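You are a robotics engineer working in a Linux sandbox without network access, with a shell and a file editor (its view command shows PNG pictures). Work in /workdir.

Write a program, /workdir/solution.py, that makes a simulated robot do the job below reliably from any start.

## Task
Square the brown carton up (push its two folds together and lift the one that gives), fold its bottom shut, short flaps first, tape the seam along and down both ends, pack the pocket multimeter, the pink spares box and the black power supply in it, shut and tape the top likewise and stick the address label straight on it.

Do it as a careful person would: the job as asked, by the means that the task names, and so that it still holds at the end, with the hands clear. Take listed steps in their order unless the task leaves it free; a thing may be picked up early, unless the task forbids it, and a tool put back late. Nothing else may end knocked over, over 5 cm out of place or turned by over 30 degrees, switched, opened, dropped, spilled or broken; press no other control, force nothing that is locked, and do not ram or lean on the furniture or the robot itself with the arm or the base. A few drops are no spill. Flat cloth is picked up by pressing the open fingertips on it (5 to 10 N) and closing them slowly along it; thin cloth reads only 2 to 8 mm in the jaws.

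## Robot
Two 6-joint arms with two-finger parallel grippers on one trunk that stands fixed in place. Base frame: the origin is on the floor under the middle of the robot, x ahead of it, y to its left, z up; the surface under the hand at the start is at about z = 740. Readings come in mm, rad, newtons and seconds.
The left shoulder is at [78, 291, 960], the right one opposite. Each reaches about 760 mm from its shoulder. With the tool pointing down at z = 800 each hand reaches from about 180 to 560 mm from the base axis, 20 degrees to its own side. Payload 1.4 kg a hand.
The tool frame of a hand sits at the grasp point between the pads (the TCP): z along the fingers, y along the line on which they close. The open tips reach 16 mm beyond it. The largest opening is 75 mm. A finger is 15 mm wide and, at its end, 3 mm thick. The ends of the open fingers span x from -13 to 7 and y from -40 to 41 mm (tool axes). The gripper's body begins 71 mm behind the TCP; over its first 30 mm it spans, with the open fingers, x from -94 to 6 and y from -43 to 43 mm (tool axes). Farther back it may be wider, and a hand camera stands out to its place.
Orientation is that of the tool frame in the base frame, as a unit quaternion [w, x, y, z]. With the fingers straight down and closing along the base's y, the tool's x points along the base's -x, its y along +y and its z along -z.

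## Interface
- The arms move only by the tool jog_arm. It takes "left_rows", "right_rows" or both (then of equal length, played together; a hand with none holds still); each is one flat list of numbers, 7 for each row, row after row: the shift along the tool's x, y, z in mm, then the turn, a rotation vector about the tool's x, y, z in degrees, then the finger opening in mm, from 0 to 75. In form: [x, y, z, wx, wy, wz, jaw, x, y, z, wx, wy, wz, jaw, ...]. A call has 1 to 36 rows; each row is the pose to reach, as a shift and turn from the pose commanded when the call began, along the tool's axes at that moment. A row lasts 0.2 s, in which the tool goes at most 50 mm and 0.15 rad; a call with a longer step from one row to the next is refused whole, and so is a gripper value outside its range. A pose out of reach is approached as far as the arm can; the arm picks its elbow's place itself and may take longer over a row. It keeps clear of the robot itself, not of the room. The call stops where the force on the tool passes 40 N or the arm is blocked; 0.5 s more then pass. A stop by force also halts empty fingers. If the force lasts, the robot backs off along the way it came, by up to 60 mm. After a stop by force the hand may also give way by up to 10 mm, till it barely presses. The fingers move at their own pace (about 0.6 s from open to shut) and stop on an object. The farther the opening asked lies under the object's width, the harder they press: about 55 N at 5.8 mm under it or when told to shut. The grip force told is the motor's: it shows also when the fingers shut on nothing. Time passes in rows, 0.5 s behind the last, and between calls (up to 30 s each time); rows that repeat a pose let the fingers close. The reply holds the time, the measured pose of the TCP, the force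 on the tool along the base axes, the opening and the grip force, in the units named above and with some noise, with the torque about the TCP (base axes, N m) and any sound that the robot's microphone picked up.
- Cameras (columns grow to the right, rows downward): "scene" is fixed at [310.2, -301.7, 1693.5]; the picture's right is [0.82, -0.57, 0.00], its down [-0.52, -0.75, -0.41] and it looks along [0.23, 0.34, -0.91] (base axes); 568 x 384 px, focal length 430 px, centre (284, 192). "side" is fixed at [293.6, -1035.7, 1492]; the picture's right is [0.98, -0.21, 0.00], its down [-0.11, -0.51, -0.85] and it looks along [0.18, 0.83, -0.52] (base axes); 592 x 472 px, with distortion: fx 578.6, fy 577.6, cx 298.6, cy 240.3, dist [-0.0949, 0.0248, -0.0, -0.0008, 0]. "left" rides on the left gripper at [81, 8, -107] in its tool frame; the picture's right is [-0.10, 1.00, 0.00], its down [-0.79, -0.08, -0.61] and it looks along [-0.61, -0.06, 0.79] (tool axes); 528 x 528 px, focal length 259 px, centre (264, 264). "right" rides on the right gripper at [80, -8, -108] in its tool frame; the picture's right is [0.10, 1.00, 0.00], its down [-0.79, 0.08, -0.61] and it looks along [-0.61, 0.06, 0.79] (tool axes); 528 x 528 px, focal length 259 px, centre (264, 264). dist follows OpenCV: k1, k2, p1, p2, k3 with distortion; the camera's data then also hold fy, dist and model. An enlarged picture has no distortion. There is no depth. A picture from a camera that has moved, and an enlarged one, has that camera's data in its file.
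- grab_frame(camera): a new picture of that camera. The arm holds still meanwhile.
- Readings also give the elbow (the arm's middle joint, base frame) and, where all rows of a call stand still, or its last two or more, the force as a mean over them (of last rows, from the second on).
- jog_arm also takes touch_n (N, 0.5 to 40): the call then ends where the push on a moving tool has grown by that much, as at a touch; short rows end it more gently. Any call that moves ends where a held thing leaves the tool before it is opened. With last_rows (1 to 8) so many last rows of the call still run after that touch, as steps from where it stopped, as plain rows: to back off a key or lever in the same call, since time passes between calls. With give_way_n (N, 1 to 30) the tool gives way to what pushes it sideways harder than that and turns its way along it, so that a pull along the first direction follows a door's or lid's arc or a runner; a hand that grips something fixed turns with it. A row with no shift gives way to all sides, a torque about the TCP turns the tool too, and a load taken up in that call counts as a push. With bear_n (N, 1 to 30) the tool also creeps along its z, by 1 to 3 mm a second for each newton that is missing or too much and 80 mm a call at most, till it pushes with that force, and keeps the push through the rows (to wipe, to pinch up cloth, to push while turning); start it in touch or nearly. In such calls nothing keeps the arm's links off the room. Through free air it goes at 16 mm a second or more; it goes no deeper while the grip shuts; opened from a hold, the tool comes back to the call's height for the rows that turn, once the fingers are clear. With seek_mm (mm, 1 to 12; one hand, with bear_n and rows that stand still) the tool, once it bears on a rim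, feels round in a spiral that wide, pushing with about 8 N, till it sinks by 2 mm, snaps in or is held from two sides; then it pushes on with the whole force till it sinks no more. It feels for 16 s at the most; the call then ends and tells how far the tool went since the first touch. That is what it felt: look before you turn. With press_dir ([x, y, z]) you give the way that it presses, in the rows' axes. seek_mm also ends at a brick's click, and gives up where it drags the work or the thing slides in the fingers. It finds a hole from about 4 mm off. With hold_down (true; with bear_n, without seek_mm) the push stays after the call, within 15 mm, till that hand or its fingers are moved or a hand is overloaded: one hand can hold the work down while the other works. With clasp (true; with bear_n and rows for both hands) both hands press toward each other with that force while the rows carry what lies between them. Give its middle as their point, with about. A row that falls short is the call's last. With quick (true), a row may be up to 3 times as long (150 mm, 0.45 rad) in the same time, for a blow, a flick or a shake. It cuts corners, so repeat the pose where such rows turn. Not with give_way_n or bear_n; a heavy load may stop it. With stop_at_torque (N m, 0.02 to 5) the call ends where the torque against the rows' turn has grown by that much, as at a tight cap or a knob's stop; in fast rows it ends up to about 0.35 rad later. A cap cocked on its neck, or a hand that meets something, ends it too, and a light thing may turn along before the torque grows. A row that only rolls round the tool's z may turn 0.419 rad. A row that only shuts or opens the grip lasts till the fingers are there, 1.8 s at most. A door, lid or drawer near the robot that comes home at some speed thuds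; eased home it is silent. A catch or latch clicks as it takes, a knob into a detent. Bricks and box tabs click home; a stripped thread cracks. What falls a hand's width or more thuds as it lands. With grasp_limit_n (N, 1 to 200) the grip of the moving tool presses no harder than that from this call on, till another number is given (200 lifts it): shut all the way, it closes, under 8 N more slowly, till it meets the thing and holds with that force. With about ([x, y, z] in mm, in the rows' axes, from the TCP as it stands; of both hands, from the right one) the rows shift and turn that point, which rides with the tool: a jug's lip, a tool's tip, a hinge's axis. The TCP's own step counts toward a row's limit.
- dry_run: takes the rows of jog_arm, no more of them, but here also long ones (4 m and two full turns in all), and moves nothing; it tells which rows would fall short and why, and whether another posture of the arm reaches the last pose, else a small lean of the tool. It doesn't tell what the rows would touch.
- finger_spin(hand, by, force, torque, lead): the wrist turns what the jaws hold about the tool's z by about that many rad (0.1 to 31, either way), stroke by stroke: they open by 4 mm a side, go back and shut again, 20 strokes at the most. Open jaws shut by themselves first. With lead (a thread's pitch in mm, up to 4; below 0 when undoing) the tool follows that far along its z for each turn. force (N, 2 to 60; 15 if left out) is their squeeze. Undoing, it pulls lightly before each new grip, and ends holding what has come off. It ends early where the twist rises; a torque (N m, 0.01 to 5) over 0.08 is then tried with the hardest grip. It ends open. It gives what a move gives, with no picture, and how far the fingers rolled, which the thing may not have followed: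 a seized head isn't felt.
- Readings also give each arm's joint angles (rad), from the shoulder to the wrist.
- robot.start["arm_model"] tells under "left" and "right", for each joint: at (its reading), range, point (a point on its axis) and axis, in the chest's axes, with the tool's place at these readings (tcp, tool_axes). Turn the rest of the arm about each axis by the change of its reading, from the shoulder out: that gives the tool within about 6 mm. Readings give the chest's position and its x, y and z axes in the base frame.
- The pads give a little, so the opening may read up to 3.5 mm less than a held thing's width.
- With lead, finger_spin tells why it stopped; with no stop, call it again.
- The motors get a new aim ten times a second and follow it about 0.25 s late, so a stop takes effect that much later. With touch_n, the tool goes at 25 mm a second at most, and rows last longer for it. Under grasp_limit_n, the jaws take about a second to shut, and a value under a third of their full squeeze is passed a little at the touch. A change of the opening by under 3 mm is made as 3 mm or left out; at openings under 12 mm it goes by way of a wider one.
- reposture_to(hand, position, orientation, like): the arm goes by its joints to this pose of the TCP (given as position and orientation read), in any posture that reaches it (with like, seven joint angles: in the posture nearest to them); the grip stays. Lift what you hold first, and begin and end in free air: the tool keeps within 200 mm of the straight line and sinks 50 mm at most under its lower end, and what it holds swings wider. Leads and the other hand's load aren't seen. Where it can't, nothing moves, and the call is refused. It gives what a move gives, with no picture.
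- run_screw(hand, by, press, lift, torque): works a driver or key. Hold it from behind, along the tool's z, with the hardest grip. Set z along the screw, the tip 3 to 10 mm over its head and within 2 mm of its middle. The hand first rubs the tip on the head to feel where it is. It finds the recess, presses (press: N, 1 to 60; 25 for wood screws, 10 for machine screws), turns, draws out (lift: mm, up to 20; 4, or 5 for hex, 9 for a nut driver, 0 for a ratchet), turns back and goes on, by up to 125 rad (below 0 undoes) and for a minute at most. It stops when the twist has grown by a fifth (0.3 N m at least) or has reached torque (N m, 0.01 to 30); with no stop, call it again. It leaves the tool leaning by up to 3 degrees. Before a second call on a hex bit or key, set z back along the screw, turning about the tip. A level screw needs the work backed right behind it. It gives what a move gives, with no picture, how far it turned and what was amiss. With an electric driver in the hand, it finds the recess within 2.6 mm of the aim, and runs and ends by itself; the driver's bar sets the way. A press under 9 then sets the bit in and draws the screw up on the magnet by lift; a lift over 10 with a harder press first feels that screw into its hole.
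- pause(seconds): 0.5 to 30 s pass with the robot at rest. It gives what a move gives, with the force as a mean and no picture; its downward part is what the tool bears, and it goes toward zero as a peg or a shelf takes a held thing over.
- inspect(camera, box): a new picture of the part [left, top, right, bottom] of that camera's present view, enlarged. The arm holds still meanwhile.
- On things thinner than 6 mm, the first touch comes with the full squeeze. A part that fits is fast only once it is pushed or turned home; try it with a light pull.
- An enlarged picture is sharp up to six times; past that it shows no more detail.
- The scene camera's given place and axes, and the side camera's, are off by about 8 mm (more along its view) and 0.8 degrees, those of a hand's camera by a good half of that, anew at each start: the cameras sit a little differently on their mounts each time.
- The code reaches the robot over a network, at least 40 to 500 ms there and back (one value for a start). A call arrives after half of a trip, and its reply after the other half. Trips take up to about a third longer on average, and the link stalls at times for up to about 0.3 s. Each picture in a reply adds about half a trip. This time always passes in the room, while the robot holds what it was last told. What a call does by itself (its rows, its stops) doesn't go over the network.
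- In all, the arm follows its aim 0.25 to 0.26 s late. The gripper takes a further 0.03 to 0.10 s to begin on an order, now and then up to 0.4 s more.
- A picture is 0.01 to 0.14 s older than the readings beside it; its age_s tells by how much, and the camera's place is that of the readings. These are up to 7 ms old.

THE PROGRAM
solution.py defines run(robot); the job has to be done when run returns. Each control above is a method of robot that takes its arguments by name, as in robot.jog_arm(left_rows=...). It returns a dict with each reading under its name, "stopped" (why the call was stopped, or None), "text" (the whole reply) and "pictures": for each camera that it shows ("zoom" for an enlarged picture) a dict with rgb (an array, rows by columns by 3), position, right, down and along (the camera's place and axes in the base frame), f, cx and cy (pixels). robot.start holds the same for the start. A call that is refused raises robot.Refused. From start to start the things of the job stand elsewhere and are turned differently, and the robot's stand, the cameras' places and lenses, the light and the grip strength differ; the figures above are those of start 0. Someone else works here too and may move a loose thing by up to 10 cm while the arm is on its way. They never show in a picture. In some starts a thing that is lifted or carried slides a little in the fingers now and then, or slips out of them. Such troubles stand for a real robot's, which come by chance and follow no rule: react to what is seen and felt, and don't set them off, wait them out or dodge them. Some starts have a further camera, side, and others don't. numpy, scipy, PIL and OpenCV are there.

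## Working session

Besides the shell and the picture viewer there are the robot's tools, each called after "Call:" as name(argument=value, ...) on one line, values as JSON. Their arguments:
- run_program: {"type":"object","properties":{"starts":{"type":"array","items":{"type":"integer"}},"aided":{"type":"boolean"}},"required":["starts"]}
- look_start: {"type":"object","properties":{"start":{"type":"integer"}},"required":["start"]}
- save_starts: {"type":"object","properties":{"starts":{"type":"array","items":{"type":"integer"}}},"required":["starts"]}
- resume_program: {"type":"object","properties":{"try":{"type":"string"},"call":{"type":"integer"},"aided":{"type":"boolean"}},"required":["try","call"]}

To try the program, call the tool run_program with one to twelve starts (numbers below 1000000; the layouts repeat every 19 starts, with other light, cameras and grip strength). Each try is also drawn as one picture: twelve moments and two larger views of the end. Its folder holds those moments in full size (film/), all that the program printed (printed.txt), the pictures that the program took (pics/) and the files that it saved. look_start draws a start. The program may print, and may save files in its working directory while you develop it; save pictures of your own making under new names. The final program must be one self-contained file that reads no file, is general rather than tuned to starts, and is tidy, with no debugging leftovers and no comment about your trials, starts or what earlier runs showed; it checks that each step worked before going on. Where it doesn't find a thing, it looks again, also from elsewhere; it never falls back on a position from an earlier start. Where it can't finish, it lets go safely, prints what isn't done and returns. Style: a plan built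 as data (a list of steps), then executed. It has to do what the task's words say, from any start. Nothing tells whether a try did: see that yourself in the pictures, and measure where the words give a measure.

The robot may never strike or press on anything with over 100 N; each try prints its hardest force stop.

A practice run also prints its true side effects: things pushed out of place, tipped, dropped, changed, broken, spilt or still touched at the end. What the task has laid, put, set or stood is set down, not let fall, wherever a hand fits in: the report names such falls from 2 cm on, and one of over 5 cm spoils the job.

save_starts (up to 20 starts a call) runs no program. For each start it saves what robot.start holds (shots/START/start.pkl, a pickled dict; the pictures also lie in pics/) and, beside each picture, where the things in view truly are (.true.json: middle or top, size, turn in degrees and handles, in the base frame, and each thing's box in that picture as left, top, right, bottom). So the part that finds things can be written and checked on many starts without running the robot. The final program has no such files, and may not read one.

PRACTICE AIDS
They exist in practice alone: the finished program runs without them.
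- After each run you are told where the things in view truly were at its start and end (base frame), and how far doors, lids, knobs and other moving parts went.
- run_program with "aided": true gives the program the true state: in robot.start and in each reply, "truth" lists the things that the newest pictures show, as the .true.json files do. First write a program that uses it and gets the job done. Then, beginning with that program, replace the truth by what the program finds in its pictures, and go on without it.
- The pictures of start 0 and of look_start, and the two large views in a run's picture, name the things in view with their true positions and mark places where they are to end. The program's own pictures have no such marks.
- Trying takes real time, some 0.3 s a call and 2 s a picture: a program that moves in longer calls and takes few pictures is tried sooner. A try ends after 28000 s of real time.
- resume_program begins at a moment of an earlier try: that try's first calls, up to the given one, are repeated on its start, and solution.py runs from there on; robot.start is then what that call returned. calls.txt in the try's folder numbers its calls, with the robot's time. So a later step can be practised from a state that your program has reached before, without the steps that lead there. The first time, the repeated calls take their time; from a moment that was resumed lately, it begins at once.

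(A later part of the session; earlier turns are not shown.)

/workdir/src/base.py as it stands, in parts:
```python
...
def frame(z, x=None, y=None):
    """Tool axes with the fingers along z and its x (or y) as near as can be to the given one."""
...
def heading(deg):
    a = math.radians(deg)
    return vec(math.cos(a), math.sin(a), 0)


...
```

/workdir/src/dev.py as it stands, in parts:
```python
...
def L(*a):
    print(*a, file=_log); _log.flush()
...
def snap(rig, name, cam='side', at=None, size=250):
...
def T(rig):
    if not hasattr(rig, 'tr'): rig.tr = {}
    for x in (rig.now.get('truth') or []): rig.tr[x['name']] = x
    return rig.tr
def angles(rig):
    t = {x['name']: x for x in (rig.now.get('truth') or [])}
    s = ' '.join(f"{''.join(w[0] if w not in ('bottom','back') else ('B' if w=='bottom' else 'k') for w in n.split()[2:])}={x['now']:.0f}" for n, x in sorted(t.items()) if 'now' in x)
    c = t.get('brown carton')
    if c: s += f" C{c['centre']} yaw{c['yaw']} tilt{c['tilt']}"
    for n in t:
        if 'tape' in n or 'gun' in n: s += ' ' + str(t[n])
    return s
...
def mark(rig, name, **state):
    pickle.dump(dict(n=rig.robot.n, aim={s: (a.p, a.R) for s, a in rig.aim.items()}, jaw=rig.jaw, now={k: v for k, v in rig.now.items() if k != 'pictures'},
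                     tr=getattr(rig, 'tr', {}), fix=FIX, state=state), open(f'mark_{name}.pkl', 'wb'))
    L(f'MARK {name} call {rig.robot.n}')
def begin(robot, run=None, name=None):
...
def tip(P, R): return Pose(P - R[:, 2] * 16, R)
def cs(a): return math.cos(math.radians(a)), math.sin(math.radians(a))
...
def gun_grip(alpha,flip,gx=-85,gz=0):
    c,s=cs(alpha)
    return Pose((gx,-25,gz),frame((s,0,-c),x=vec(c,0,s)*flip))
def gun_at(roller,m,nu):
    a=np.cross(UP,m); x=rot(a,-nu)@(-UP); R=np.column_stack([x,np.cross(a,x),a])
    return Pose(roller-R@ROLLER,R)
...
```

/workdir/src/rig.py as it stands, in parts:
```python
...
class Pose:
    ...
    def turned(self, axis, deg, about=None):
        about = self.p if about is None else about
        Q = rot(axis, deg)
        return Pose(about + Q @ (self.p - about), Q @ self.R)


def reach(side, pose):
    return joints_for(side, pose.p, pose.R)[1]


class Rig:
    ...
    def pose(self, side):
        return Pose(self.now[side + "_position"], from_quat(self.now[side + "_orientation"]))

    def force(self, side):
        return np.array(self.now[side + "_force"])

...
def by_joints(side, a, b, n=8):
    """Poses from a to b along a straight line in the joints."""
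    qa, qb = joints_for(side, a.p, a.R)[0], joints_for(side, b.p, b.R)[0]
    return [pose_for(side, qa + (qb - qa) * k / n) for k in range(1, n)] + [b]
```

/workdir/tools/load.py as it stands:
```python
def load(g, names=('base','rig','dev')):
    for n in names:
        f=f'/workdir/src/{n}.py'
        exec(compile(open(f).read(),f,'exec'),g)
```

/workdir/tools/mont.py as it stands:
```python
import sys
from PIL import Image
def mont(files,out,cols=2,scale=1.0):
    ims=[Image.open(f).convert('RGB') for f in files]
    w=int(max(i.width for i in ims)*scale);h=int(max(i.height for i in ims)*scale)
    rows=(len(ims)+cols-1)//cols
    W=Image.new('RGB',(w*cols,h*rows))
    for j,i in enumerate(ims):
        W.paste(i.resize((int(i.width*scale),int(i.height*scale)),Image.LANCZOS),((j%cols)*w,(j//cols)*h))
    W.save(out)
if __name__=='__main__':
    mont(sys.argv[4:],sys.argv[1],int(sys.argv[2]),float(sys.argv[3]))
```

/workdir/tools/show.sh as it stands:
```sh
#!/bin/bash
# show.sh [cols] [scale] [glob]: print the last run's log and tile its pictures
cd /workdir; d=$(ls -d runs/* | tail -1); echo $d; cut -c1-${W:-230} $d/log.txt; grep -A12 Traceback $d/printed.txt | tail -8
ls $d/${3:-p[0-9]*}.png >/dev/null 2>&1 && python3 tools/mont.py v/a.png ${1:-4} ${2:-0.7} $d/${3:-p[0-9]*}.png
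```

Call:
resume_program(try="runs/012_start1", call=20, aided=true)

```text
start 1: the program ran to its end; ended at 66 s after 35 calls; force stops 0; side effects: ship carton left top is still touched; ship gun is still touched; picture: runs/013_start1/film.png
truly, at the start (base frame, mm): brown carton middle [321.0, -202.0, 742.0], turned -101.0 degrees; pocket multimeter middle [311.0, 192.0, 754.0], turned -145.0 degrees; brown carton inside top [280.0, -194.0, 818.0], turned -101.0 degrees; pink spares box middle [278.0, 38.0, 754.0], turned -130.0 degrees; black power supply middle [399.0, -10.0, 755.0], turned 79.0 degrees; address label middle [542.0, 63.0, 815.0], turned -115.0 degrees; brown carton left wall middle [328.0, -167.0, 748.0], turned to 2.0 degrees (shut 90.0, open 0.0); brown carton left bottom flap middle [247.0, -152.0, 748.0], turned to 0.0 degrees (shut 90.0, open 0.0); brown carton front bottom flap middle [237.0, -185.0, 742.0], turned to 0.0 degrees (shut 90.0, open 0.0); brown carton left top flap middle [409.0, -183.0, 748.0], turned to 0.0 degrees (shut 90.0, open 0.0); brown carton front top flap middle [406.0, -218.0, 742.0], turned to 0.0 degrees (shut 90.0, open 0.0); brown carton back wall middle [293.0, -349.0, 751.0], turned to 178.0 degrees (shut 90.0, open 0.0); brown carton back bottom flap middle [208.0, -333.0, 751.0], turned to 0.0 degrees (shut 90.0, open 0.0); label feeder middle [566.0, 52.0, 777.0], turned -115.0 degrees; brown carton back top flap middle [378.0, -365.0, 751.0], turned to 0.0 degrees (shut 90.0, open 0.0); brown carton right wall middle [286.0, -384.0, 744.0], turned to 2.0 degrees (shut 90.0, open 0.0)
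truly, at the end (base frame, mm): brown carton middle [321.0, -203.0, 742.0], turned -101.0 degrees; pocket multimeter middle [311.0, 192.0, 754.0], turned -145.0 degrees; brown carton inside top [280.0, -195.0, 819.0], turned -101.0 degrees; pink spares box middle [278.0, 38.0, 754.0], turned -130.0 degrees; black power supply middle [399.0, -10.0, 755.0], turned 79.0 degrees; address label middle [542.0, 63.0, 815.0], turned -115.0 degrees; brown carton left top flap middle [409.0, -184.0, 748.0], turned to 0.3 degrees (shut 90.0, open 0.0); brown carton left wall middle [328.0, -169.0, 748.0], turned to 2.0 degrees (shut 90.0, open 0.0); blue tape gun middle [383.0, -270.0, 950.0], turned -95.0 degrees; brown carton front top flap middle [406.0, -219.0, 742.0], turned to -0.0 degrees (shut 90.0, open 0.0); brown carton left bottom flap middle [247.0, -153.0, 748.0], turned to 0.0 degrees (shut 90.0, open 0.0); brown carton front bottom flap middle [237.0, -187.0, 742.0], turned to -0.0 degrees (shut 90.0, open 0.0); brown carton back top flap middle [378.0, -367.0, 751.0], turned to 0.5 degrees (shut 90.0, open 0.0); brown carton back wall middle [293.0, -350.0, 751.0], turned to 178.0 degrees (shut 90.0, open 0.0); label feeder middle [566.0, 52.0, 777.0], turned -115.0 degrees; brown carton right top flap middle [367.0, -400.0, 744.0], turned to -0.1 degrees (shut 90.0, open 0.0)
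truly, parts that move: brown carton left wall turns from 90 (shut) to 0 (open) degrees: 2 at the start, 2 to 2 on the way, 2 at the end; brown carton left bottom flap turns from 90 (shut) to 0 (open) degrees: 0 at the start, 0 to 0 on the way, 0 at the end; brown carton front bottom flap turns from 90 (shut) to 0 (open) degrees: 0 at the start, 0 to 0 on the way, -0 at the end; brown carton left top flap turns from 90 (shut) to 0 (open) degrees: 0 at the start, 0 to 0.3 on the way, 0.3 at the end; brown carton front top flap turns from 90 (shut) to 0 (open) degrees: 0 at the start, 0 to 0 on the way, -0 at the end; brown carton back wall turns from 90 (shut) to 0 (open) degrees: 178 at the start, 178 to 178 on the way, 178 at the end; brown carton back bottom flap turns from 90 (shut) to 0 (open) degrees: 0 at the start, 0 to 0 on the way, 0 at the end; brown carton back top flap turns from 90 (shut) to 0 (open) degrees: 0 at the start, 0 to 0.5 on the way, 0.5 at the end
```

```bash
cd /workdir; W=400 tools/show.sh 3 1
```

```text
runs/013_start1
{'name': 'blue tape gun', 'centre': [417.0, -342.0, 990.0], 'size': [307.0, 125.0, 58.0], 'yaw': -95.0, 'tilt': 86, 'foot_top_z': [823.0, 1157.0], 'handles': [[418.0, -294.0, 1071.0]]}
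left F [-0.3  3.1  8.6] T [0.05, -0.02, -0.04] w 0.0 e [-2.4 -1.   9.9] er [-0.9  0.9 -0.3]  
over F [ 1.3 -0.4 -3.6] T [0.19, 0.01, -0.04] w 21.8 e [ -6.6   1.1 -19.3] er [ 2.5  4.6 -0.5]  
h30 F [-0.9 -0.8 -2.2] T [0.23, -0.01, 0.01] w 21.8 e [ -6.    3.  -18.9] er [ 2.3  4.5 -0.1]  
h20 F [-0.5 -0.3 -0.9] T [0.22, 0.06, 0.02] w 21.8 e [ -5.8   2.5 -16.5] er [ 2.3  3.9 -0.2]  
h12 F [-0.8 -0.3  0.7] T [0.16, 0.06, 0.0] w 21.8 e [-4.4  1.7 -9.7] er [ 1.6  2.5 -0.2]  
h4 F [-0.4  0.6  2.3] T [0.18, 0.13, -0.05] w 21.8 e [-2.6  0.  -2.7] er [ 0.9  0.8 -0.3]  
h-4 F [-0.4 -0.2  2.4] T [0.1, 0.14, 0.0] w 21.8 e [ 0.9 -0.2  4.4] er [ 0.1 -0.7 -0. ]  
MARK touch call 37
d15 F [ 2.4 -1.5 -0.3] T [-0.03, 0.01, 0.01] w 21.8 e [ 0.8 -1.4  4. ] er [-0.5 -0.7 -0.1]  
d30 F [ 1.2  0.2 -0.1] T [-0.11, 0.01, 0.04] w 21.8 e [-0.2 -3.   3.6] er [-1.  -0.6 -0.1]  
d50 F [-1.3 -1.7  2.1] T [-0.16, 0.06, 0.06] w 21.8 e [ 0.1 -2.5  3.5] er [-1.3 -0.5 -0.2]  
d80 F [-1.  -2.5  1.7] T [-0.18, 0.05, 0.02] w 21.8 e [ 0.8 -1.6  3.3] er [-1.4 -0.6 -0.1]  
d110 F [-0.7 -1.1  0.3] T [-0.13, -0.03, 0.04] w 21.8 e [ 0.7 -0.9  3.7] er [-1.1 -0.4 -0. ]  
clock: 59.4
left_position: [393.8, -125.8, 762.7]
left_orientation: [-0.009, 0.002, 0.98, -0.199]
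left_force: [0.8, 2.4, 9.3]
left_mean force: [-0.22, 3.39, 9.68]
left_wrist_torque: [0.06, 0.0, -0.06]
left_grip_width: 0.0
left_finger_force: 44.1
left_joint angles: [0.759, 1.18, 0.0, 0.93, 0.761, 1.271, 0.798]
left_elbow: [252.0, 117.9, 1061.0]
right_position: [399.7, -258.7, 956.4]
right_orientation: [0.635, -0.117, 0.751, -0.141]
right_force: [-0.7, -1.1, 0.3]
right_mean force: [-1.06, -1.73, 0.84]
right_wrist_torque: [-0.13, -0.03, 0.04]
right_grip_width: 21.8
right_finger_force: 58.2
right_joint angles: [0.354, -0.295, 0.0, 2.887, -0.853, 1.984, -0.304]
right_elbow: [7.0, -320.1, 1213.0]
chest position: [-0.1, 0.1, 959.9]
chest axes: [[1.0, 0.0, 0.0001], [0.0, 1.0, -0.0001], [-0.0001, 0.0001, 1.0]]
MARK rolled call 49
h20 F [-0.1 -0.5 -6.3] T [0.19, -0.05, -0.01] w 21.8 e [ -4.9   0.6 -13.4] er [-0.1  3.2  0.2]  
h50 F [ 0.5 -0.6 -5.7] T [0.23, -0.04, -0.01] w 21.8 e [ -3.8   1.1 -12.9] er [-0.1  3.   0.3]  
MARK lifted call 55
[{'name': 'blue tape gun', 'centre': [383.0, -270.0, 950.0], 'size': [307.0, 125.0, 58.0], 'yaw': -95.0, 'tilt': 88, 'foot_top_z': [783.0, 1117.0], 'handles': [[386.0, -219.0, 1030.0]]}]
```

View /workdir/v/a.png

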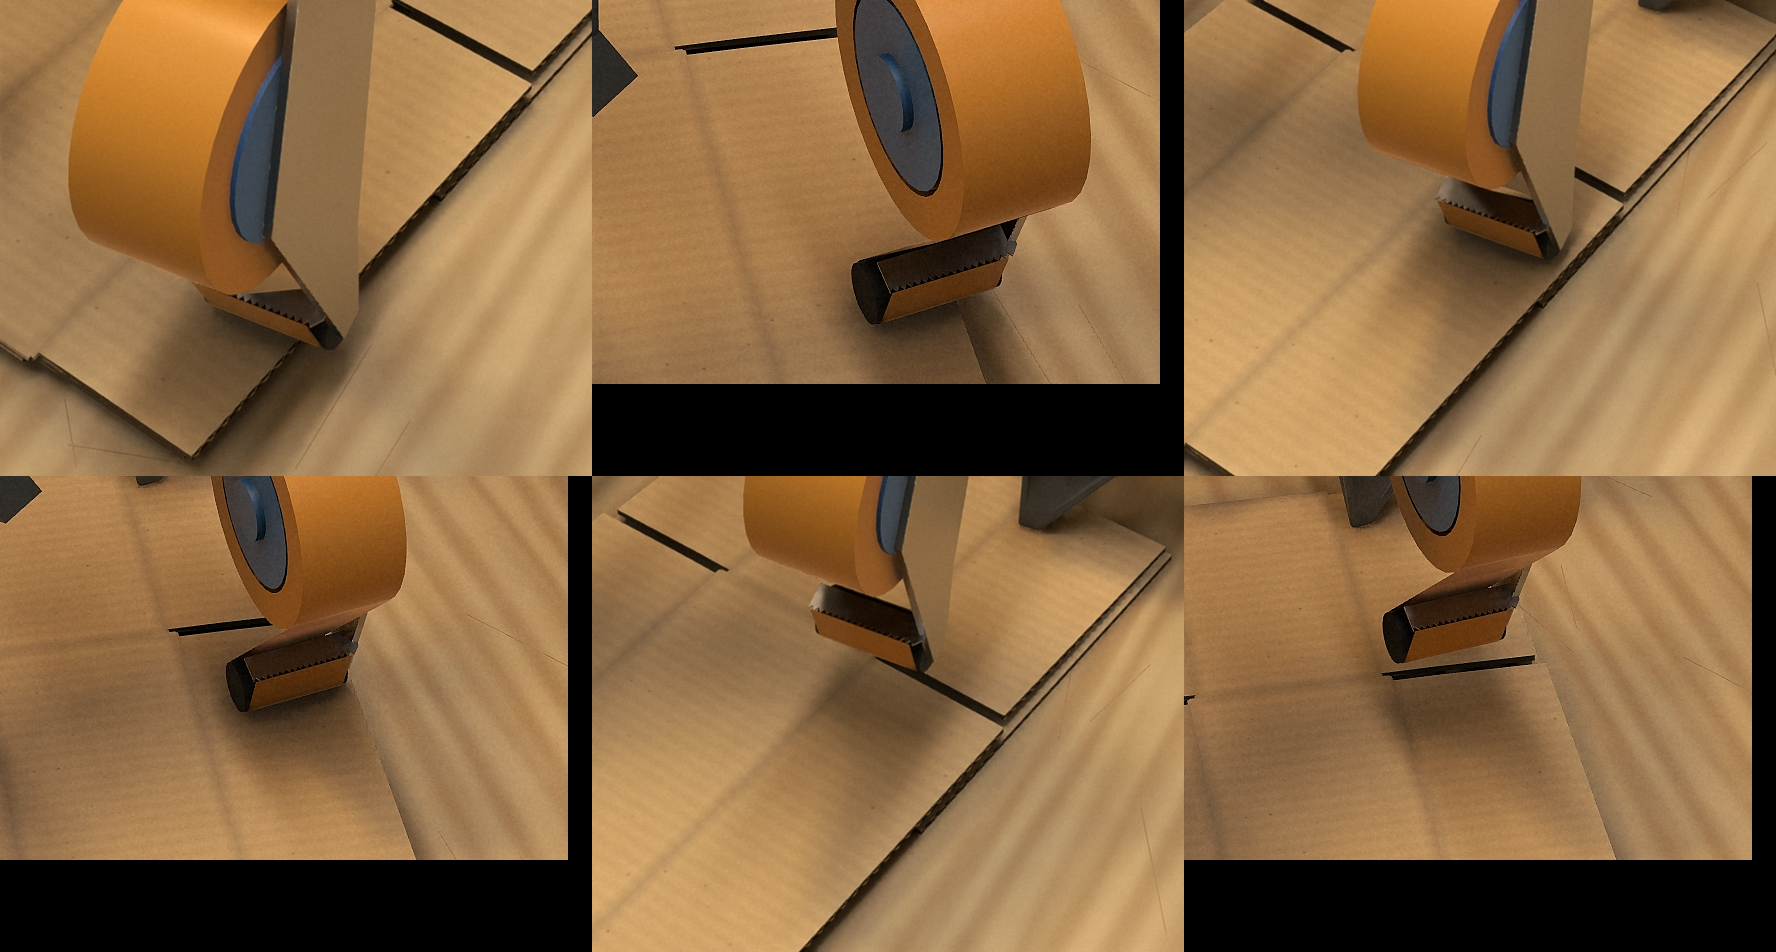

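```bash
cd /workdir; cat > solution.py <<'EOF'
import sys; sys.path.insert(0,'/workdir/tools')
from load import load; load(globals())
def run(robot):
    rig,S=begin(robot,'013','touch'); tr=T(rig); c,u,t=S['c'],S['u'],S['t']
    G=gun_grip(10,1,-88,-4); m=heading(90)
    p=vec(395,-400,751+12)
    def at(d,h,nu,lean=0): 
        g=gun_at(p+m*d+UP*h,m,nu); return g.turned(m,lean,p+m*d+UP*h)@G
    def go(tag,*a,**k):
        g=at(*a); w=rig.go({'right':g},speed=40,**k); tq(rig,f'{tag}{a} room {reach("right",g):.2f}',why=w); L('    ',rig.tr['blue tape gun'])
    go('press',0,-25,-20); go('roll',40,-25,-20); go('press',40,-45,-20); go('roll',80,-45,-20)
    snap(rig,'roll','side',p+m*60+UP*20,110); snap(rig,'roll','scene',p+m*60+UP*20,110)
    go('up',80,50,-20); go('turn',0,50,30); go('down',0,-15,30); 
    snap(rig,'r30','side',p+m*20+UP*20,110); snap(rig,'r30','scene',p+m*20+UP*20,110)
    go('roll',50,-15,25); go('roll',90,-15,0)
    snap(rig,'r30','side',p+m*60+UP*20,110); snap(rig,'r30','scene',p+m*60+UP*20,110)
EOF
```

```text
(no output)
```

Call:
resume_program(try="runs/013_start1", call=37, aided=true)

```text
start 1: the program ran to its end; ended at 83 s after 24 calls; force stops 0; side effects: ship carton left top is still touched; ship gun is still touched; picture: runs/014_start1/film.png
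truly, at the start (base frame, mm): brown carton middle [321.0, -202.0, 742.0], turned -101.0 degrees; pocket multimeter middle [311.0, 192.0, 754.0], turned -145.0 degrees; brown carton inside top [280.0, -194.0, 818.0], turned -101.0 degrees; pink spares box middle [278.0, 38.0, 754.0], turned -130.0 degrees; black power supply middle [399.0, -10.0, 755.0], turned 79.0 degrees; address label middle [542.0, 63.0, 815.0], turned -115.0 degrees; brown carton left wall middle [328.0, -167.0, 748.0], turned to 2.0 degrees (shut 90.0, open 0.0); brown carton left bottom flap middle [247.0, -152.0, 748.0], turned to 0.0 degrees (shut 90.0, open 0.0); brown carton front bottom flap middle [237.0, -185.0, 742.0], turned to 0.0 degrees (shut 90.0, open 0.0); brown carton left top flap middle [409.0, -183.0, 748.0], turned to 0.0 degrees (shut 90.0, open 0.0); brown carton front top flap middle [406.0, -218.0, 742.0], turned to 0.0 degrees (shut 90.0, open 0.0); brown carton back wall middle [293.0, -349.0, 751.0], turned to 178.0 degrees (shut 90.0, open 0.0); brown carton back bottom flap middle [208.0, -333.0, 751.0], turned to 0.0 degrees (shut 90.0, open 0.0); label feeder middle [566.0, 52.0, 777.0], turned -115.0 degrees; brown carton back top flap middle [378.0, -365.0, 751.0], turned to 0.0 degrees (shut 90.0, open 0.0); brown carton right wall middle [286.0, -384.0, 744.0], turned to 2.0 degrees (shut 90.0, open 0.0)
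truly, at the end (base frame, mm): brown carton middle [299.0, -183.0, 742.0], turned -119.0 degrees; pocket multimeter middle [311.0, 192.0, 754.0], turned -145.0 degrees; brown carton inside top [262.0, -162.0, 819.0], turned -119.0 degrees; pink spares box middle [278.0, 38.0, 754.0], turned -130.0 degrees; black power supply middle [399.0, -10.0, 755.0], turned 79.0 degrees; address label middle [542.0, 63.0, 815.0], turned -115.0 degrees; brown carton left top flap middle [388.0, -192.0, 748.0], turned to 0.3 degrees (shut 90.0, open 0.0); brown carton left wall middle [316.0, -152.0, 748.0], turned to 2.0 degrees (shut 90.0, open 0.0); blue tape gun middle [396.0, -366.0, 895.0], turned -14.0 degrees; brown carton front top flap middle [374.0, -225.0, 742.0], turned to -0.0 degrees (shut 90.0, open 0.0); brown carton left bottom flap middle [244.0, -112.0, 748.0], turned to 0.0 degrees (shut 90.0, open 0.0); brown carton front bottom flap middle [223.0, -141.0, 742.0], turned to 0.0 degrees (shut 90.0, open 0.0); brown carton back top flap middle [301.0, -356.0, 751.0], turned to 0.5 degrees (shut 90.0, open 0.0); brown carton back wall middle [226.0, -314.0, 751.0], turned to 178.0 degrees (shut 90.0, open 0.0); brown carton right top flap middle [281.0, -385.0, 744.0], turned to -0.1 degrees (shut 90.0, open 0.0); label feeder middle [566.0, 52.0, 777.0], turned -115.0 degrees
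truly, parts that move: brown carton left wall turns from 90 (shut) to 0 (open) degrees: 2 at the start, 2 to 2 on the way, 2 at the end; brown carton left bottom flap turns from 90 (shut) to 0 (open) degrees: 0 at the start, 0 to 0 on the way, 0 at the end; brown carton front bottom flap turns from 90 (shut) to 0 (open) degrees: 0 at the start, 0 to 0 on the way, 0 at the end; brown carton left top flap turns from 90 (shut) to 0 (open) degrees: 0 at the start, 0 to 0.3 on the way, 0.3 at the end; brown carton front top flap turns from 90 (shut) to 0 (open) degrees: 0 at the start, 0 to 0 on the way, -0 at the end; brown carton back wall turns from 90 (shut) to 0 (open) degrees: 178 at the start, 178 to 178 on the way, 178 at the end; brown carton back bottom flap turns from 90 (shut) to 0 (open) degrees: 0 at the start, 0 to 0 on the way, 0 at the end; brown carton back top flap turns from 90 (shut) to 0 (open) degrees: 0 at the start, 0 to 0.6 on the way, 0.5 at the end
```

```bash
cd /workdir; W=400 tools/show.sh 3 0.8
```

```text
runs/014_start1
press(0, -25, -20) room 0.09 F [-0.6  0.   5.8] T [-0.16, 0.08, -0.01] w 21.8 e [ 6.1 -2.5 22.1] er [-2.2 -4.7  0.1]  
     {'name': 'blue tape gun', 'centre': [400.0, -411.0, 914.0], 'size': [307.0, 125.0, 58.0], 'yaw': -77.0, 'tilt': 96, 'foot_top_z': [747.0, 1082.0], 'handles': [[393.0, -356.0, 992.0]]}
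roll(40, -25, -20) room 0.07 F [ 0.9 -1.4  3.5] T [-0.36, -0.09, 0.08] w 21.8 e [ 5.2 -3.9 21.8] er [-2.9 -4.4 -0.2]  
     {'name': 'blue tape gun', 'centre': [399.0, -373.0, 914.0], 'size': [307.0, 125.0, 58.0], 'yaw': -79.0, 'tilt': 96, 'foot_top_z': [747.0, 1082.0], 'handles': [[392.0, -318.0, 991.0]]}
press(40, -45, -20) room 0.04 F [1.3 0.2 4.4] T [-0.3, -0.14, 0.02] w 21.8 e [ 7.9 -1.7 28.8] er [-2.4 -6.4  0.3]  
     {'name': 'blue tape gun', 'centre': [405.0, -370.0, 902.0], 'size': [307.0, 125.0, 58.0], 'yaw': -71.0, 'tilt': 99, 'foot_top_z': [734.0, 1070.0], 'handles': [[393.0, -315.0, 979.0]]}
roll(80, -45, -20) room 0.05 F [ 0.2 -1.7  5. ] T [-0.55, -0.25, 0.09] w 21.8 e [ 8.6 -2.8 29.2] er [-2.6 -6.2 -0.1]  
     {'name': 'blue tape gun', 'centre': [405.0, -332.0, 902.0], 'size': [307.0, 125.0, 58.0], 'yaw': -72.0, 'tilt': 99, 'foot_top_z': [734.0, 1070.0], 'handles': [[393.0, -277.0, 979.0]]}
up(80, 50, -20) room 0.29 F [ 0.8 -1.5 -5.8] T [0.21, -0.09, 0.03] w 21.8 e [ -6.5   1.3 -16.8] er [0.4 3.8 0.2]  
     {'name': 'blue tape gun', 'centre': [381.0, -324.0, 946.0], 'size': [307.0, 125.0, 58.0], 'yaw': -94.0, 'tilt': 88, 'foot_top_z': [780.0, 1112.0], 'handles': [[384.0, -273.0, 1026.0]]}
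turn(0, 50, 30) room 0.50 F [-1.3  2.3 -4.4] T [-0.09, -0.01, 0.01] w 21.8 e [-2.3 -0.7 -7.1] er [ 0.4  1.8 -1. ]  
     {'name': 'blue tape gun', 'centre': [391.0, -517.0, 895.0], 'size': [307.0, 125.0, 58.0], 'yaw': 88.0, 'tilt': 90, 'foot_top_z': [730.0, 1060.0], 'handles': [[389.0, -545.0, 986.0]]}
down(0, -15, 30) room 0.50 F [ 0.4 -1.7  6.7] T [0.9, 0.06, -0.06] w 21.8 e [-0.3  5.8  2.7] er [ 5.4  0.7 -0. ]  
     {'name': 'blue tape gun', 'centre': [394.0, -504.0, 843.0], 'size': [307.0, 125.0, 58.0], 'yaw': 87.0, 'tilt': 91, 'foot_top_z': [680.0, 1006.0], 'handles': [[391.0, -541.0, 930.0]]}
roll(50, -15, 25) room 0.37 F [ 0.8 -2.4  3.5] T [0.86, 0.14, 0.07] w 21.8 e [-0.5  5.8  2.7] er [ 5.4  0.4 -0.3]  
     {'name': 'blue tape gun', 'centre': [393.0, -447.0, 853.0], 'size': [307.0, 125.0, 58.0], 'yaw': 85.0, 'tilt': 92, 'foot_top_z': [688.0, 1018.0], 'handles': [[390.0, -476.0, 943.0]]}
roll(90, -15, 0) room 0.12 F [ 0.6 -0.8  0. ] T [0.2, -0.09, -0.01] w 21.8 e [ 2.4 -0.5  7.3] er [ 0.9 -1.6  0. ]  
     {'name': 'blue tape gun', 'centre': [396.0, -366.0, 895.0], 'size': [307.0, 125.0, 58.0], 'yaw': -14.0, 'tilt': 94, 'foot_top_z': [739.0, 1051.0], 'handles': [[390.0, -347.0, 988.0]]}
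```

View /workdir/v/a.png

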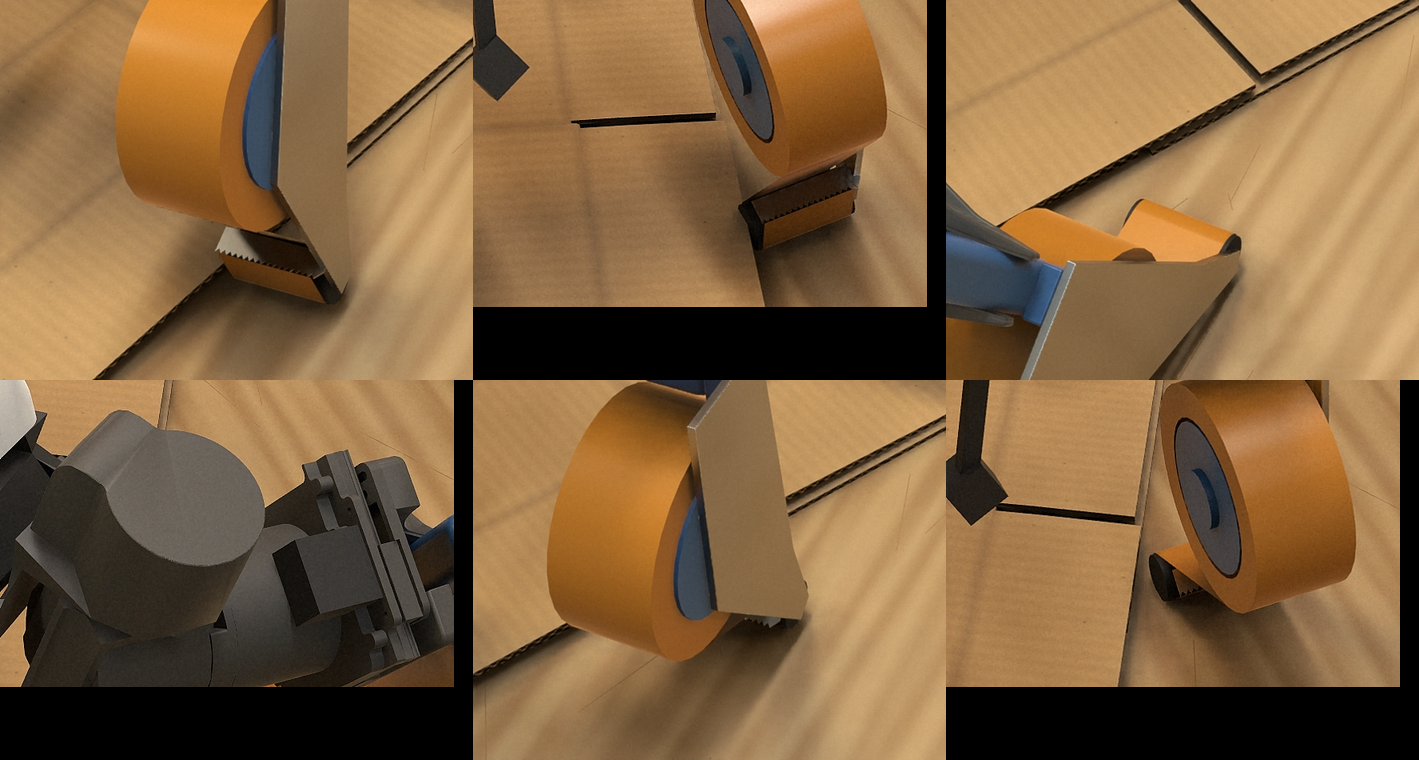

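```bash
cd /workdir
cat >> src/dev.py <<'EOF'
def carton_truth(rig):
    tr=T(rig); ci=tr['brown carton inside']; u=heading(ci['yaw']); t=heading(ci['yaw']+90)
    c=vec(*ci['top'])+t*42; c[2]=TABLE
    return c,u,t
def line(rig,tag,why=None):
    t={x['name']:x for x in (rig.now.get('truth') or [])}; c=t.get('brown carton',{})
    L(tag,*(f"{s[0]} e{rig.pose(s).p-rig.aim[s].p} F{rig.force(s)}" for s in SIDES),angles(rig)[:150],(why or '')[:60],rig.now.get('sound',''))
EOF
cat > solution.py <<'EOF'
import sys; sys.path.insert(0,'/workdir/tools')
from load import load; load(globals())
def run(robot):
    rig,S=begin(robot); c,u,t=carton_truth(rig)
    cl,sl=cs(35)
    R={'left':frame(u*sl-UP*cl,x=-t),'right':frame(-u*sl-UP*cl,x=-t)}
    P={'left':c-u*124,'right':c+u*276}
    def K(P,**k): return {**{s:tip(P[s],R[s]) for s in SIDES},**k}
    L([reach(s,tip(P[s],R[s])) for s in SIDES])
    rig.go(K({s:P[s]+UP*130 for s in SIDES},left_jaw=0,right_jaw=0),K({s:P[s]+UP*25 for s in SIDES}))
    w=rig.go(K({s:P[s]-UP*2 for s in SIDES}),{'rows':2},speed=30); line(rig,'down',w)
    tp=lambda s: rig.pose(s)@vec(0,0,16)
    z0={s:tp(s)[2] for s in SIDES}; L(z0)
    P['left'][2]=z0['left']-3; P['right'][2]=z0['right']+5.5
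    rig.go(K({'left':P['left'],'right':P['right']+UP*5}),K(P),{'rows':2},speed=30); line(rig,'set'); L(tp('right')[2]-z0['right'])
    P['right'][2]+=5.5-(tp('right')[2]-z0['right'])
    for s in SIDES: snap(rig,'set',s)
    for d in (20,15,15):
        P['right']-=u*d
        w=rig.go(K(P),{'rows':2},speed=40); line(rig,f'in',w); L('   dist',np.linalg.norm(tp('right')-tp('left')),tp('left')[2]-z0['left'],tp('right')[2]-z0['right'])
    for dl,dr,h in ((10,0,15),(10,10,20),(10,10,20),(0,5,20)):
        P['left']+=u*dl; P['right']+=UP*h-u*dr
        w=rig.go(K(P),{'rows':2},speed=40); line(rig,f'up',w); L('   dist',np.linalg.norm(tp('right')-tp('left')),tp('left')[2]-z0['left'],tp('right')[2]-z0['right'])
    snap(rig,'up','side',c+u*75,280)
    for s in SIDES: snap(rig,'up',s)
    mark(rig,'given',c=c,u=u,t=t,R=R,P=P,z0=z0)
EOF
```

```text
(no output)
```

Call:
run_program(starts=[10], aided=true)

```text
start 10: the program ran to its end; ended at 17 s after 15 calls; force stops 0; side effects: none; picture: runs/015_start10/film.png
truly, at the start (base frame, mm): brown carton middle [430.0, -145.0, 742.0], turned -79.0 degrees; pocket multimeter middle [382.0, 202.0, 754.0], turned -12.0 degrees; brown carton inside top [389.0, -154.0, 818.0], turned -79.0 degrees; pink spares box middle [331.0, 70.0, 754.0], turned -5.0 degrees; black power supply middle [424.0, 75.0, 755.0], turned 140.0 degrees; address label middle [557.0, 225.0, 815.0], turned -106.0 degrees; brown carton left bottom flap middle [343.0, -127.0, 748.0], turned to 0.0 degrees (shut 90.0, open 0.0); brown carton front bottom flap middle [346.0, -162.0, 742.0], turned to 0.0 degrees (shut 90.0, open 0.0); brown carton left wall middle [423.0, -111.0, 748.0], turned to 2.0 degrees (shut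 90.0, open 0.0); brown carton left top flap middle [504.0, -95.0, 748.0], turned to 0.0 degrees (shut 90.0, open 0.0); brown carton front top flap middle [515.0, -129.0, 742.0], turned to 0.0 degrees (shut 90.0, open 0.0); brown carton back bottom flap middle [374.0, -309.0, 751.0], turned to 0.0 degrees (shut 90.0, open 0.0); brown carton back wall middle [459.0, -293.0, 751.0], turned to 178.0 degrees (shut 90.0, open 0.0); label feeder middle [582.0, 218.0, 777.0], turned -106.0 degrees; brown carton right bottom flap middle [385.0, -343.0, 744.0], turned to -0.0 degrees (shut 90.0, open 0.0); brown carton right wall middle [466.0, -327.0, 744.0], turned to 2.0 degrees (shut 90.0, open 0.0)
truly, at the end (base frame, mm): brown carton middle [430.0, -145.0, 742.0], turned -79.0 degrees; pocket multimeter middle [382.0, 202.0, 754.0], turned -12.0 degrees; brown carton inside top [389.0, -154.0, 818.0], turned -79.0 degrees; pink spares box middle [331.0, 70.0, 754.0], turned -5.0 degrees; black power supply middle [424.0, 75.0, 755.0], turned 140.0 degrees; address label middle [557.0, 225.0, 815.0], turned -106.0 degrees; brown carton left wall middle [423.0, -111.0, 748.0], turned to 2.0 degrees (shut 90.0, open 0.0); brown carton right wall middle [466.0, -327.0, 744.0], turned to 2.0 degrees (shut 90.0, open 0.0); blue tape gun middle [481.0, -481.0, 769.0], turned 35.0 degrees; brown carton back wall middle [459.0, -293.0, 751.0], turned to 178.0 degrees (shut 90.0, open 0.0); brown carton right bottom flap middle [385.0, -343.0, 744.0], turned to -0.0 degrees (shut 90.0, open 0.0); brown carton left top flap middle [504.0, -95.0, 748.0], turned to 0.0 degrees (shut 90.0, open 0.0); brown carton left bottom flap middle [343.0, -127.0, 748.0], turned to 0.0 degrees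 (shut 90.0, open 0.0); brown carton back bottom flap middle [374.0, -309.0, 751.0], turned to 0.0 degrees (shut 90.0, open 0.0); brown carton right top flap middle [547.0, -311.0, 744.0], turned to -0.0 degrees (shut 90.0, open 0.0); brown carton back top flap middle [544.0, -276.0, 751.0], turned to 0.0 degrees (shut 90.0, open 0.0)
truly, parts that move: brown carton left bottom flap turns from 90 (shut) to 0 (open) degrees: 0 at the start, 0 to 0 on the way, 0 at the end; brown carton front bottom flap turns from 90 (shut) to 0 (open) degrees: 0 at the start, 0 to 0 on the way, 0 at the end; brown carton left wall turns from 90 (shut) to 0 (open) degrees: 2 at the start, 2 to 2 on the way, 2 at the end; brown carton left top flap turns from 90 (shut) to 0 (open) degrees: 0 at the start, 0 to 0 on the way, 0 at the end; brown carton front top flap turns from 90 (shut) to 0 (open) degrees: 0 at the start, 0 to 0 on the way, 0 at the end; brown carton back bottom flap turns from 90 (shut) to 0 (open) degrees: 0 at the start, 0 to 0 on the way, 0 at the end; brown carton back wall turns from 90 (shut) to 0 (open) degrees: 178 at the start, 178 to 178 on the way, 178 at the end; brown carton right bottom flap turns from 90 (shut) to 0 (open) degrees: -0 at the start, -0 to -0 on the way, -0 at the end
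```

```bash
cd /workdir; W=300 tools/show.sh 3 0.8
```

```text
runs/015_start10
[np.float64(1.088062031684591), -0.34333823548077663]
down l e[0. 0. 0.] F[ 1.  -1.  -1.4] r e[0. 0. 0.] F[-1.1  1.4  0.3] kBf=0 ktf=0 kw=178 fBf=0 lBf=0 ltf=0 lw=2 rBf=-0 rw=2 C[430.0, -145.0, 742.0] yaw-79.0 tilt0 {'name': 'blue tape gun', 'centre': [481.0, -481.0, 769.0 out of reach 
{'left': np.float64(791.8980028202539), 'right': np.float64(798.8892512674354)}
set l e[0. 0. 0.] F[-1.2  0.8 -0.1] r e[0. 0. 0.] F[ 5.6 -1.6 -0.6] kBf=0 ktf=0 kw=178 fBf=0 lBf=0 ltf=0 lw=2 rBf=-0 rw=2 C[430.0, -145.0, 742.0] yaw-79.0 tilt0 {'name': 'blue tape gun', 'centre': [481.0, -481.0, 769.0  
-0.7871022052497665
in l e[0. 0. 0.] F[-3.   0.6  0.3] r e[0. 0. 0.] F[-1.7  1.5  0.6] kBf=0 ktf=0 kw=178 fBf=0 lBf=0 ltf=0 lw=2 rBf=-0 rw=2 C[430.0, -145.0, 742.0] yaw-79.0 tilt0 {'name': 'blue tape gun', 'centre': [481.0, -481.0, 769.0 out of reach 
   dist 372.79770186855956 -1.74232004806845 -0.773521368411366
in l e[0. 0. 0.] F[-2.   1.   0.9] r e[0. 0. 0.] F[ 3.  -1.2 -0.7] kBf=0 ktf=0 kw=178 fBf=0 lBf=0 ltf=0 lw=2 rBf=-0 rw=2 C[430.0, -145.0, 742.0] yaw-79.0 tilt0 {'name': 'blue tape gun', 'centre': [481.0, -481.0, 769.0 out of reach 
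   dist 369.2551867608404 -1.0873223399901235 -0.8375468328338229
in l e[0. 0. 0.] F[-1.9  0.3  0.5] r e[0. 0. 0.] F[ 2.  -0.9 -0.3] kBf=0 ktf=0 kw=178 ftf=0 lBf=0 ltf=0 lw=2 rBf=-0 rw=2 C[430.0, -145.0, 742.0] yaw-79.0 tilt0 {'name': 'blue tape gun', 'centre': [481.0, -481.0, 769.0 out of reach 
   dist 361.5429982445396 -3.450671353116036 3.100041051575886
up l e[0. 0. 0.] F[ 2.9 -1.5 -0.4] r e[0. 0. 0.] F[ 2.  -1.6 -0.1] kBf=0 ktf=0 kw=178 ftf=0 lBf=0 ltf=0 lw=2 rBf=-0 rw=2 C[430.0, -145.0, 742.0] yaw-79.0 tilt0 {'name': 'blue tape gun', 'centre': [481.0, -481.0, 769.0 out of reach 
   dist 351.99160650916787 -2.0148679285592834 7.282466690024876
up l e[0. 0. 0.] F[-3.4  2.1  1.2] r e[0. 0. 0.] F[-7.5  2.7  0.7] kBf=0 ktf=0 kw=178 ftf=0 lBf=0 ltf=0 lw=2 rBf=-0 rw=2 C[430.0, -145.0, 742.0] yaw-79.0 tilt0 {'name': 'blue tape gun', 'centre': [481.0, -481.0, 769.0 out of reach 
   dist 343.2800270094056 -2.4940766114548296 14.253467014198009
up l e[0. 0. 0.] F[-3.6  1.9  1.2] r e[0. 0. 0.] F[ 2.5 -2.  -1.4] kBf=0 ktf=0 kw=178 ftf=0 lBf=0 ltf=0 lw=2 rBf=-0 rw=2 C[430.0, -145.0, 742.0] yaw-79.0 tilt0 {'name': 'blue tape gun', 'centre': [481.0, -481.0, 769.0 out of reach 
   dist 335.2133537601982 -2.374463405277652 19.03714831181594
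up l e[0. 0. 0.] F[-1.7  1.2 -0.1] r e[0. 0. 0.] F[ 4.2 -1.6  0.3] kBf=0 ktf=0 kw=178 ftf=0 lBf=0 ltf=0 lw=2 rBf=-0 rw=2 C[430.0, -145.0, 742.0] yaw-79.0 tilt0 {'name': 'blue tape gun', 'centre': [481.0, -481.0, 769.0 out of reach 
   dist 329.75662949766894 -3.0744634052776973 25.819398101560523
MARK given call 15
```

View /workdir/v/a.png

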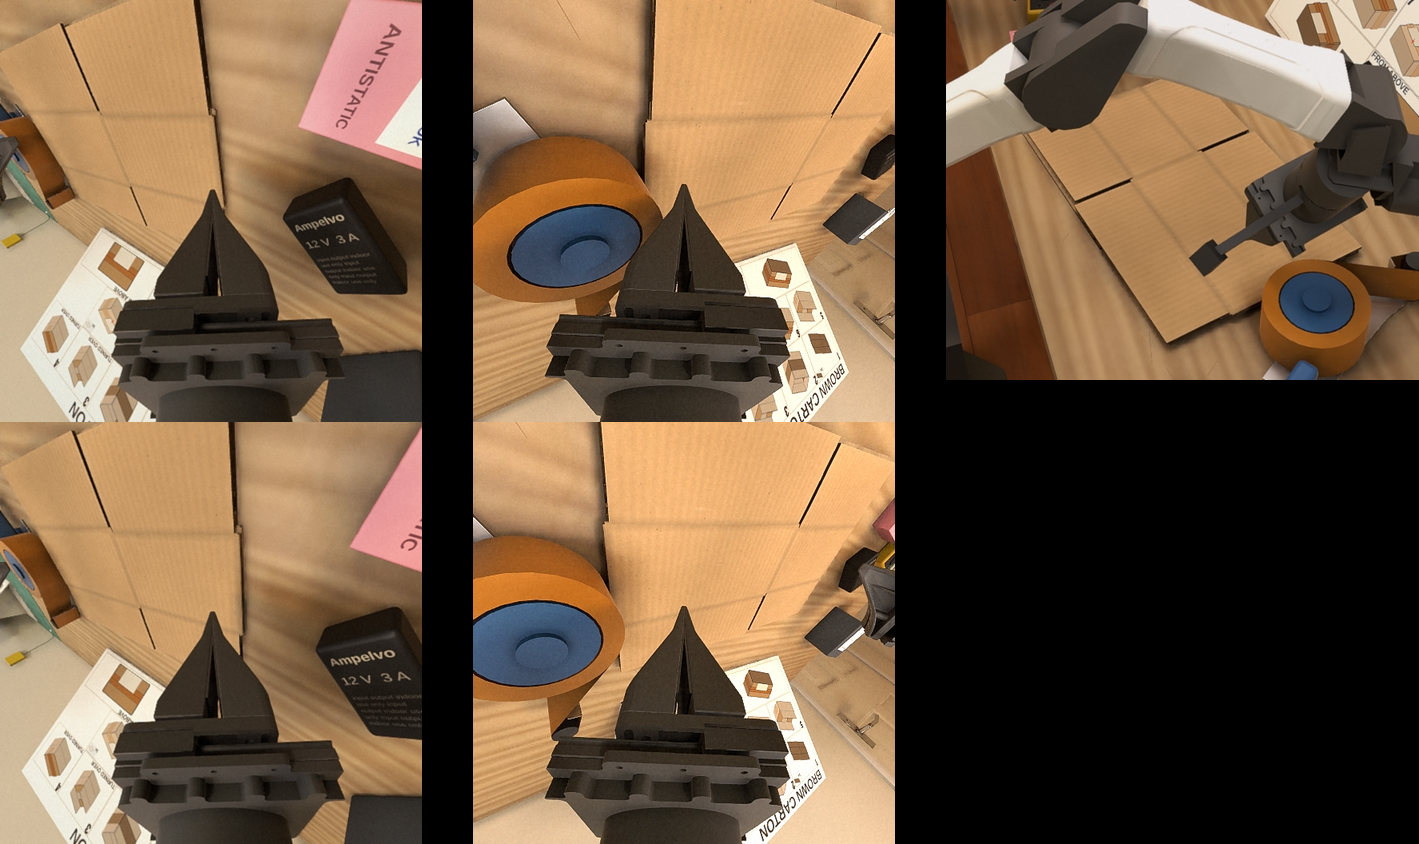

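```bash
cd /workdir; cat > tools/kin3.py <<'EOF'
exec(open('/workdir/tools/off.py').read()); os.chdir('/tmp'); load(globals(),('dev',))
def clasp(C,u,lam,pitch,cam):
    out={}
    t=np.cross(UP,u)
    perp=t*cs(pitch)[1]+UP*cs(pitch)[0]
    for s,k in (('left',1),('right',-1)):
        z=u*k*cs(lam)[1]+perp*cs(lam)[0]
        out[s]=tip(C-u*k*110,frame(z,x=u*k*cam))
    return out
for yaw in (-90,-75,-60,-45):
  print('yaw',yaw)
  for cy in (-100,-175,-250):
    row=[]
    for cx in (320,380,440,500,560):
        best=(-9,)
        for lam in (52,60,70,80):
          for p0 in (90,100,110,120):
            r={}
            for s in SIDES:
              r[s]=max((min(reach(s,clasp(vec(cx,cy,z),heading(yaw),lam,p0+d,cam)[s]) for d,z in ((0,835),(0,880),(45,900),(90,890),(90,855))),cam) for cam in (1,-1))
            best=max(best,(min(r['left'][0],r['right'][0]),lam,p0,r['left'][1],r['right'][1]))
        row.append('%5.2f l%d p%3d %2d %2d'%best)
    print(cy,' | '.join(row))
EOF
python3 tools/kin3.py
```

```text
yaw -90
-100 -0.02 l52 p120 -1  1 |  0.05 l52 p120 -1  1 |  0.05 l52 p110 -1  1 |  0.07 l52 p100  1  1 |  0.03 l52 p 90  1  1
-175 -0.01 l52 p120 -1  1 | -0.00 l52 p110 -1  1 | -0.02 l52 p100 -1  1 | -0.05 l52 p 90 -1  1 | -0.32 l52 p 90  1  1
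-250 -0.01 l52 p100 -1  1 | -0.09 l52 p100 -1  1 | -0.10 l52 p 90 -1  1 | -0.37 l52 p 90 -1 -1 | -0.70 l52 p 90  1 -1
yaw -75
-100 -0.10 l52 p120 -1  1 | -0.15 l52 p110 -1  1 | -0.24 l52 p100 -1  1 | -0.40 l52 p 90 -1  1 | -1.12 l52 p 90 -1 -1
-175 -0.13 l52 p110 -1  1 | -0.18 l52 p100 -1  1 | -0.62 l52 p100 -1  1 | -0.57 l52 p 90 -1 -1 | -1.37 l52 p 90 -1 -1
-250 -0.27 l52 p100 -1  1 | -0.42 l52 p100 -1  1 | -0.68 l52 p100 -1  1 | -0.88 l52 p 90 -1 -1 | -1.74 l52 p 90 -1 -1
yaw -60
-100 -0.13 l52 p100 -1  1 | -0.44 l52 p100 -1  1 | -0.73 l52 p 90 -1 -1 | -1.22 l52 p 90 -1 -1 | -2.20 l52 p 90 -1 -1
-175 -0.29 l52 p100 -1  1 | -0.70 l52 p100 -1  1 | -0.87 l60 p 90 -1 -1 | -1.38 l52 p 90 -1 -1 | -2.34 l52 p 90 -1 -1
-250 -0.55 l52 p100 -1  1 | -0.79 l52 p110 -1  1 | -0.88 l52 p 90 -1 -1 | -1.67 l52 p 90 -1 -1 | -2.61 l52 p 90 -1 -1
yaw -45
-100 -0.49 l52 p100 -1  1 | -0.83 l52 p100 -1  1 | -1.14 l52 p 90 -1 -1 | -2.12 l52 p 90 -1 -1 | -3.10 l52 p 90 -1 -1
-175 -0.62 l52 p100 -1  1 | -0.81 l52 p 90 -1 -1 | -1.21 l52 p 90 -1 -1 | -2.16 l52 p 90 -1 -1 | -3.14 l52 p 90 -1 -1
-250 -0.74 l52 p 90 -1 -1 | -0.88 l52 p100 -1 -1 | -1.38 l52 p 90 -1 -1 | -2.34 l52 p 90 -1 -1 | -3.30 l52 p 90 -1 -1
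```

```bash
cd /workdir; cat > tools/kin4.py <<'EOF'
exec(open('/workdir/tools/off.py').read()); os.chdir('/tmp'); load(globals(),('dev',))
def clasp(s,C,u,lam,pitch,cam):
    t=np.cross(UP,u); k=1 if s=='left' else -1
    perp=t*cs(pitch)[1]+UP*cs(pitch)[0]
    z=u*k*cs(lam)[1]+perp*cs(lam)[0]
    return tip(C-u*k*110,frame(z,x=(u*k*cs(lam)[0]-perp*cs(lam)[1])*cam))
for yaw in (-100,-80,-60,-45):
  print('yaw',yaw)
  for cy in (-100,-175,-250):
    row=[]
    for cx in (340,420,500):
        txt=''
        for s in SIDES:
          best=(-9,)
          for lam in (10,52,65,80,90):
            for p0 in (90,105,120,135,150,165,180):
              for cam in ((1,-1) if lam>50 else (1,)):
                best=max(best,(min(reach(s,clasp(s,vec(cx,cy,z),heading(yaw),lam,p0+d,cam)) for d,z in ((0,845),(0,900),(45,910),(90,900),(90,855))),lam,p0,cam))
          txt+=' %5.2f l%d p%3d %2d'%best
        row.append(txt)
    print(cy,' | '.join(row))
EOF
python3 tools/kin4.py
```

```text
yaw -100
-100   0.21 l52 p120 -1  0.23 l65 p120  1 |   0.28 l65 p120  1  0.23 l65 p120  1 |   0.26 l65 p 90  1  0.27 l65 p105  1
-175   0.33 l52 p120 -1  0.15 l52 p105  1 |   0.29 l65 p120 -1  0.19 l52 p105  1 |   0.22 l80 p 90 -1  0.04 l52 p105  1
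-250   0.33 l65 p120 -1  0.04 l52 p105  1 |   0.33 l90 p150 -1 -0.06 l52 p105  1 |   0.34 l80 p 90 -1 -0.05 l52 p 90  1
yaw -80
-100   0.28 l52 p150 -1  0.12 l52 p105  1 |   0.42 l52 p135 -1 -0.03 l65 p 90  1 |   0.43 l52 p120 -1 -0.20 l52 p 90 -1
-175   0.48 l52 p135 -1 -0.07 l52 p105  1 |   0.45 l52 p135 -1 -0.06 l10 p105  1 |   0.38 l80 p150 -1 -0.29 l10 p 90  1
-250   0.56 l52 p135 -1  0.10 l10 p105  1 |   0.60 l52 p120 -1 -0.14 l10 p105  1 |   0.52 l65 p120 -1 -0.18 l10 p 90  1
yaw -60
-100   0.42 l52 p150 -1  0.01 l10 p105  1 |   0.53 l52 p135 -1 -0.33 l10 p 90  1 |   0.54 l52 p135 -1 -0.59 l10 p 90  1
-175   0.73 l52 p135 -1  0.01 l10 p105  1 |   0.71 l52 p135 -1 -0.25 l10 p 90  1 |   0.67 l52 p120 -1 -0.61 l10 p 90  1
-250   0.80 l52 p135 -1 -0.01 l10 p105  1 |   0.82 l52 p135 -1 -0.12 l10 p 90  1 |   0.88 l52 p120 -1 -0.79 l10 p 90  1
yaw -45
-100   0.38 l52 p120 -1 -0.14 l10 p105  1 |   0.64 l52 p135 -1 -0.27 l10 p 90  1 |   0.79 l52 p135 -1 -1.27 l10 p 90  1
-175   0.56 l52 p135 -1 -0.09 l10 p105  1 |   0.69 l52 p135 -1 -0.20 l10 p 90  1 |   0.83 l52 p135 -1 -1.22 l10 p 90  1
-250   0.57 l52 p150 -1 -0.09 l10 p105  1 |   0.74 l52 p150 -1 -0.30 l10 p 90  1 |   0.88 l52 p150 -1 -1.33 l10 p 90  1
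```

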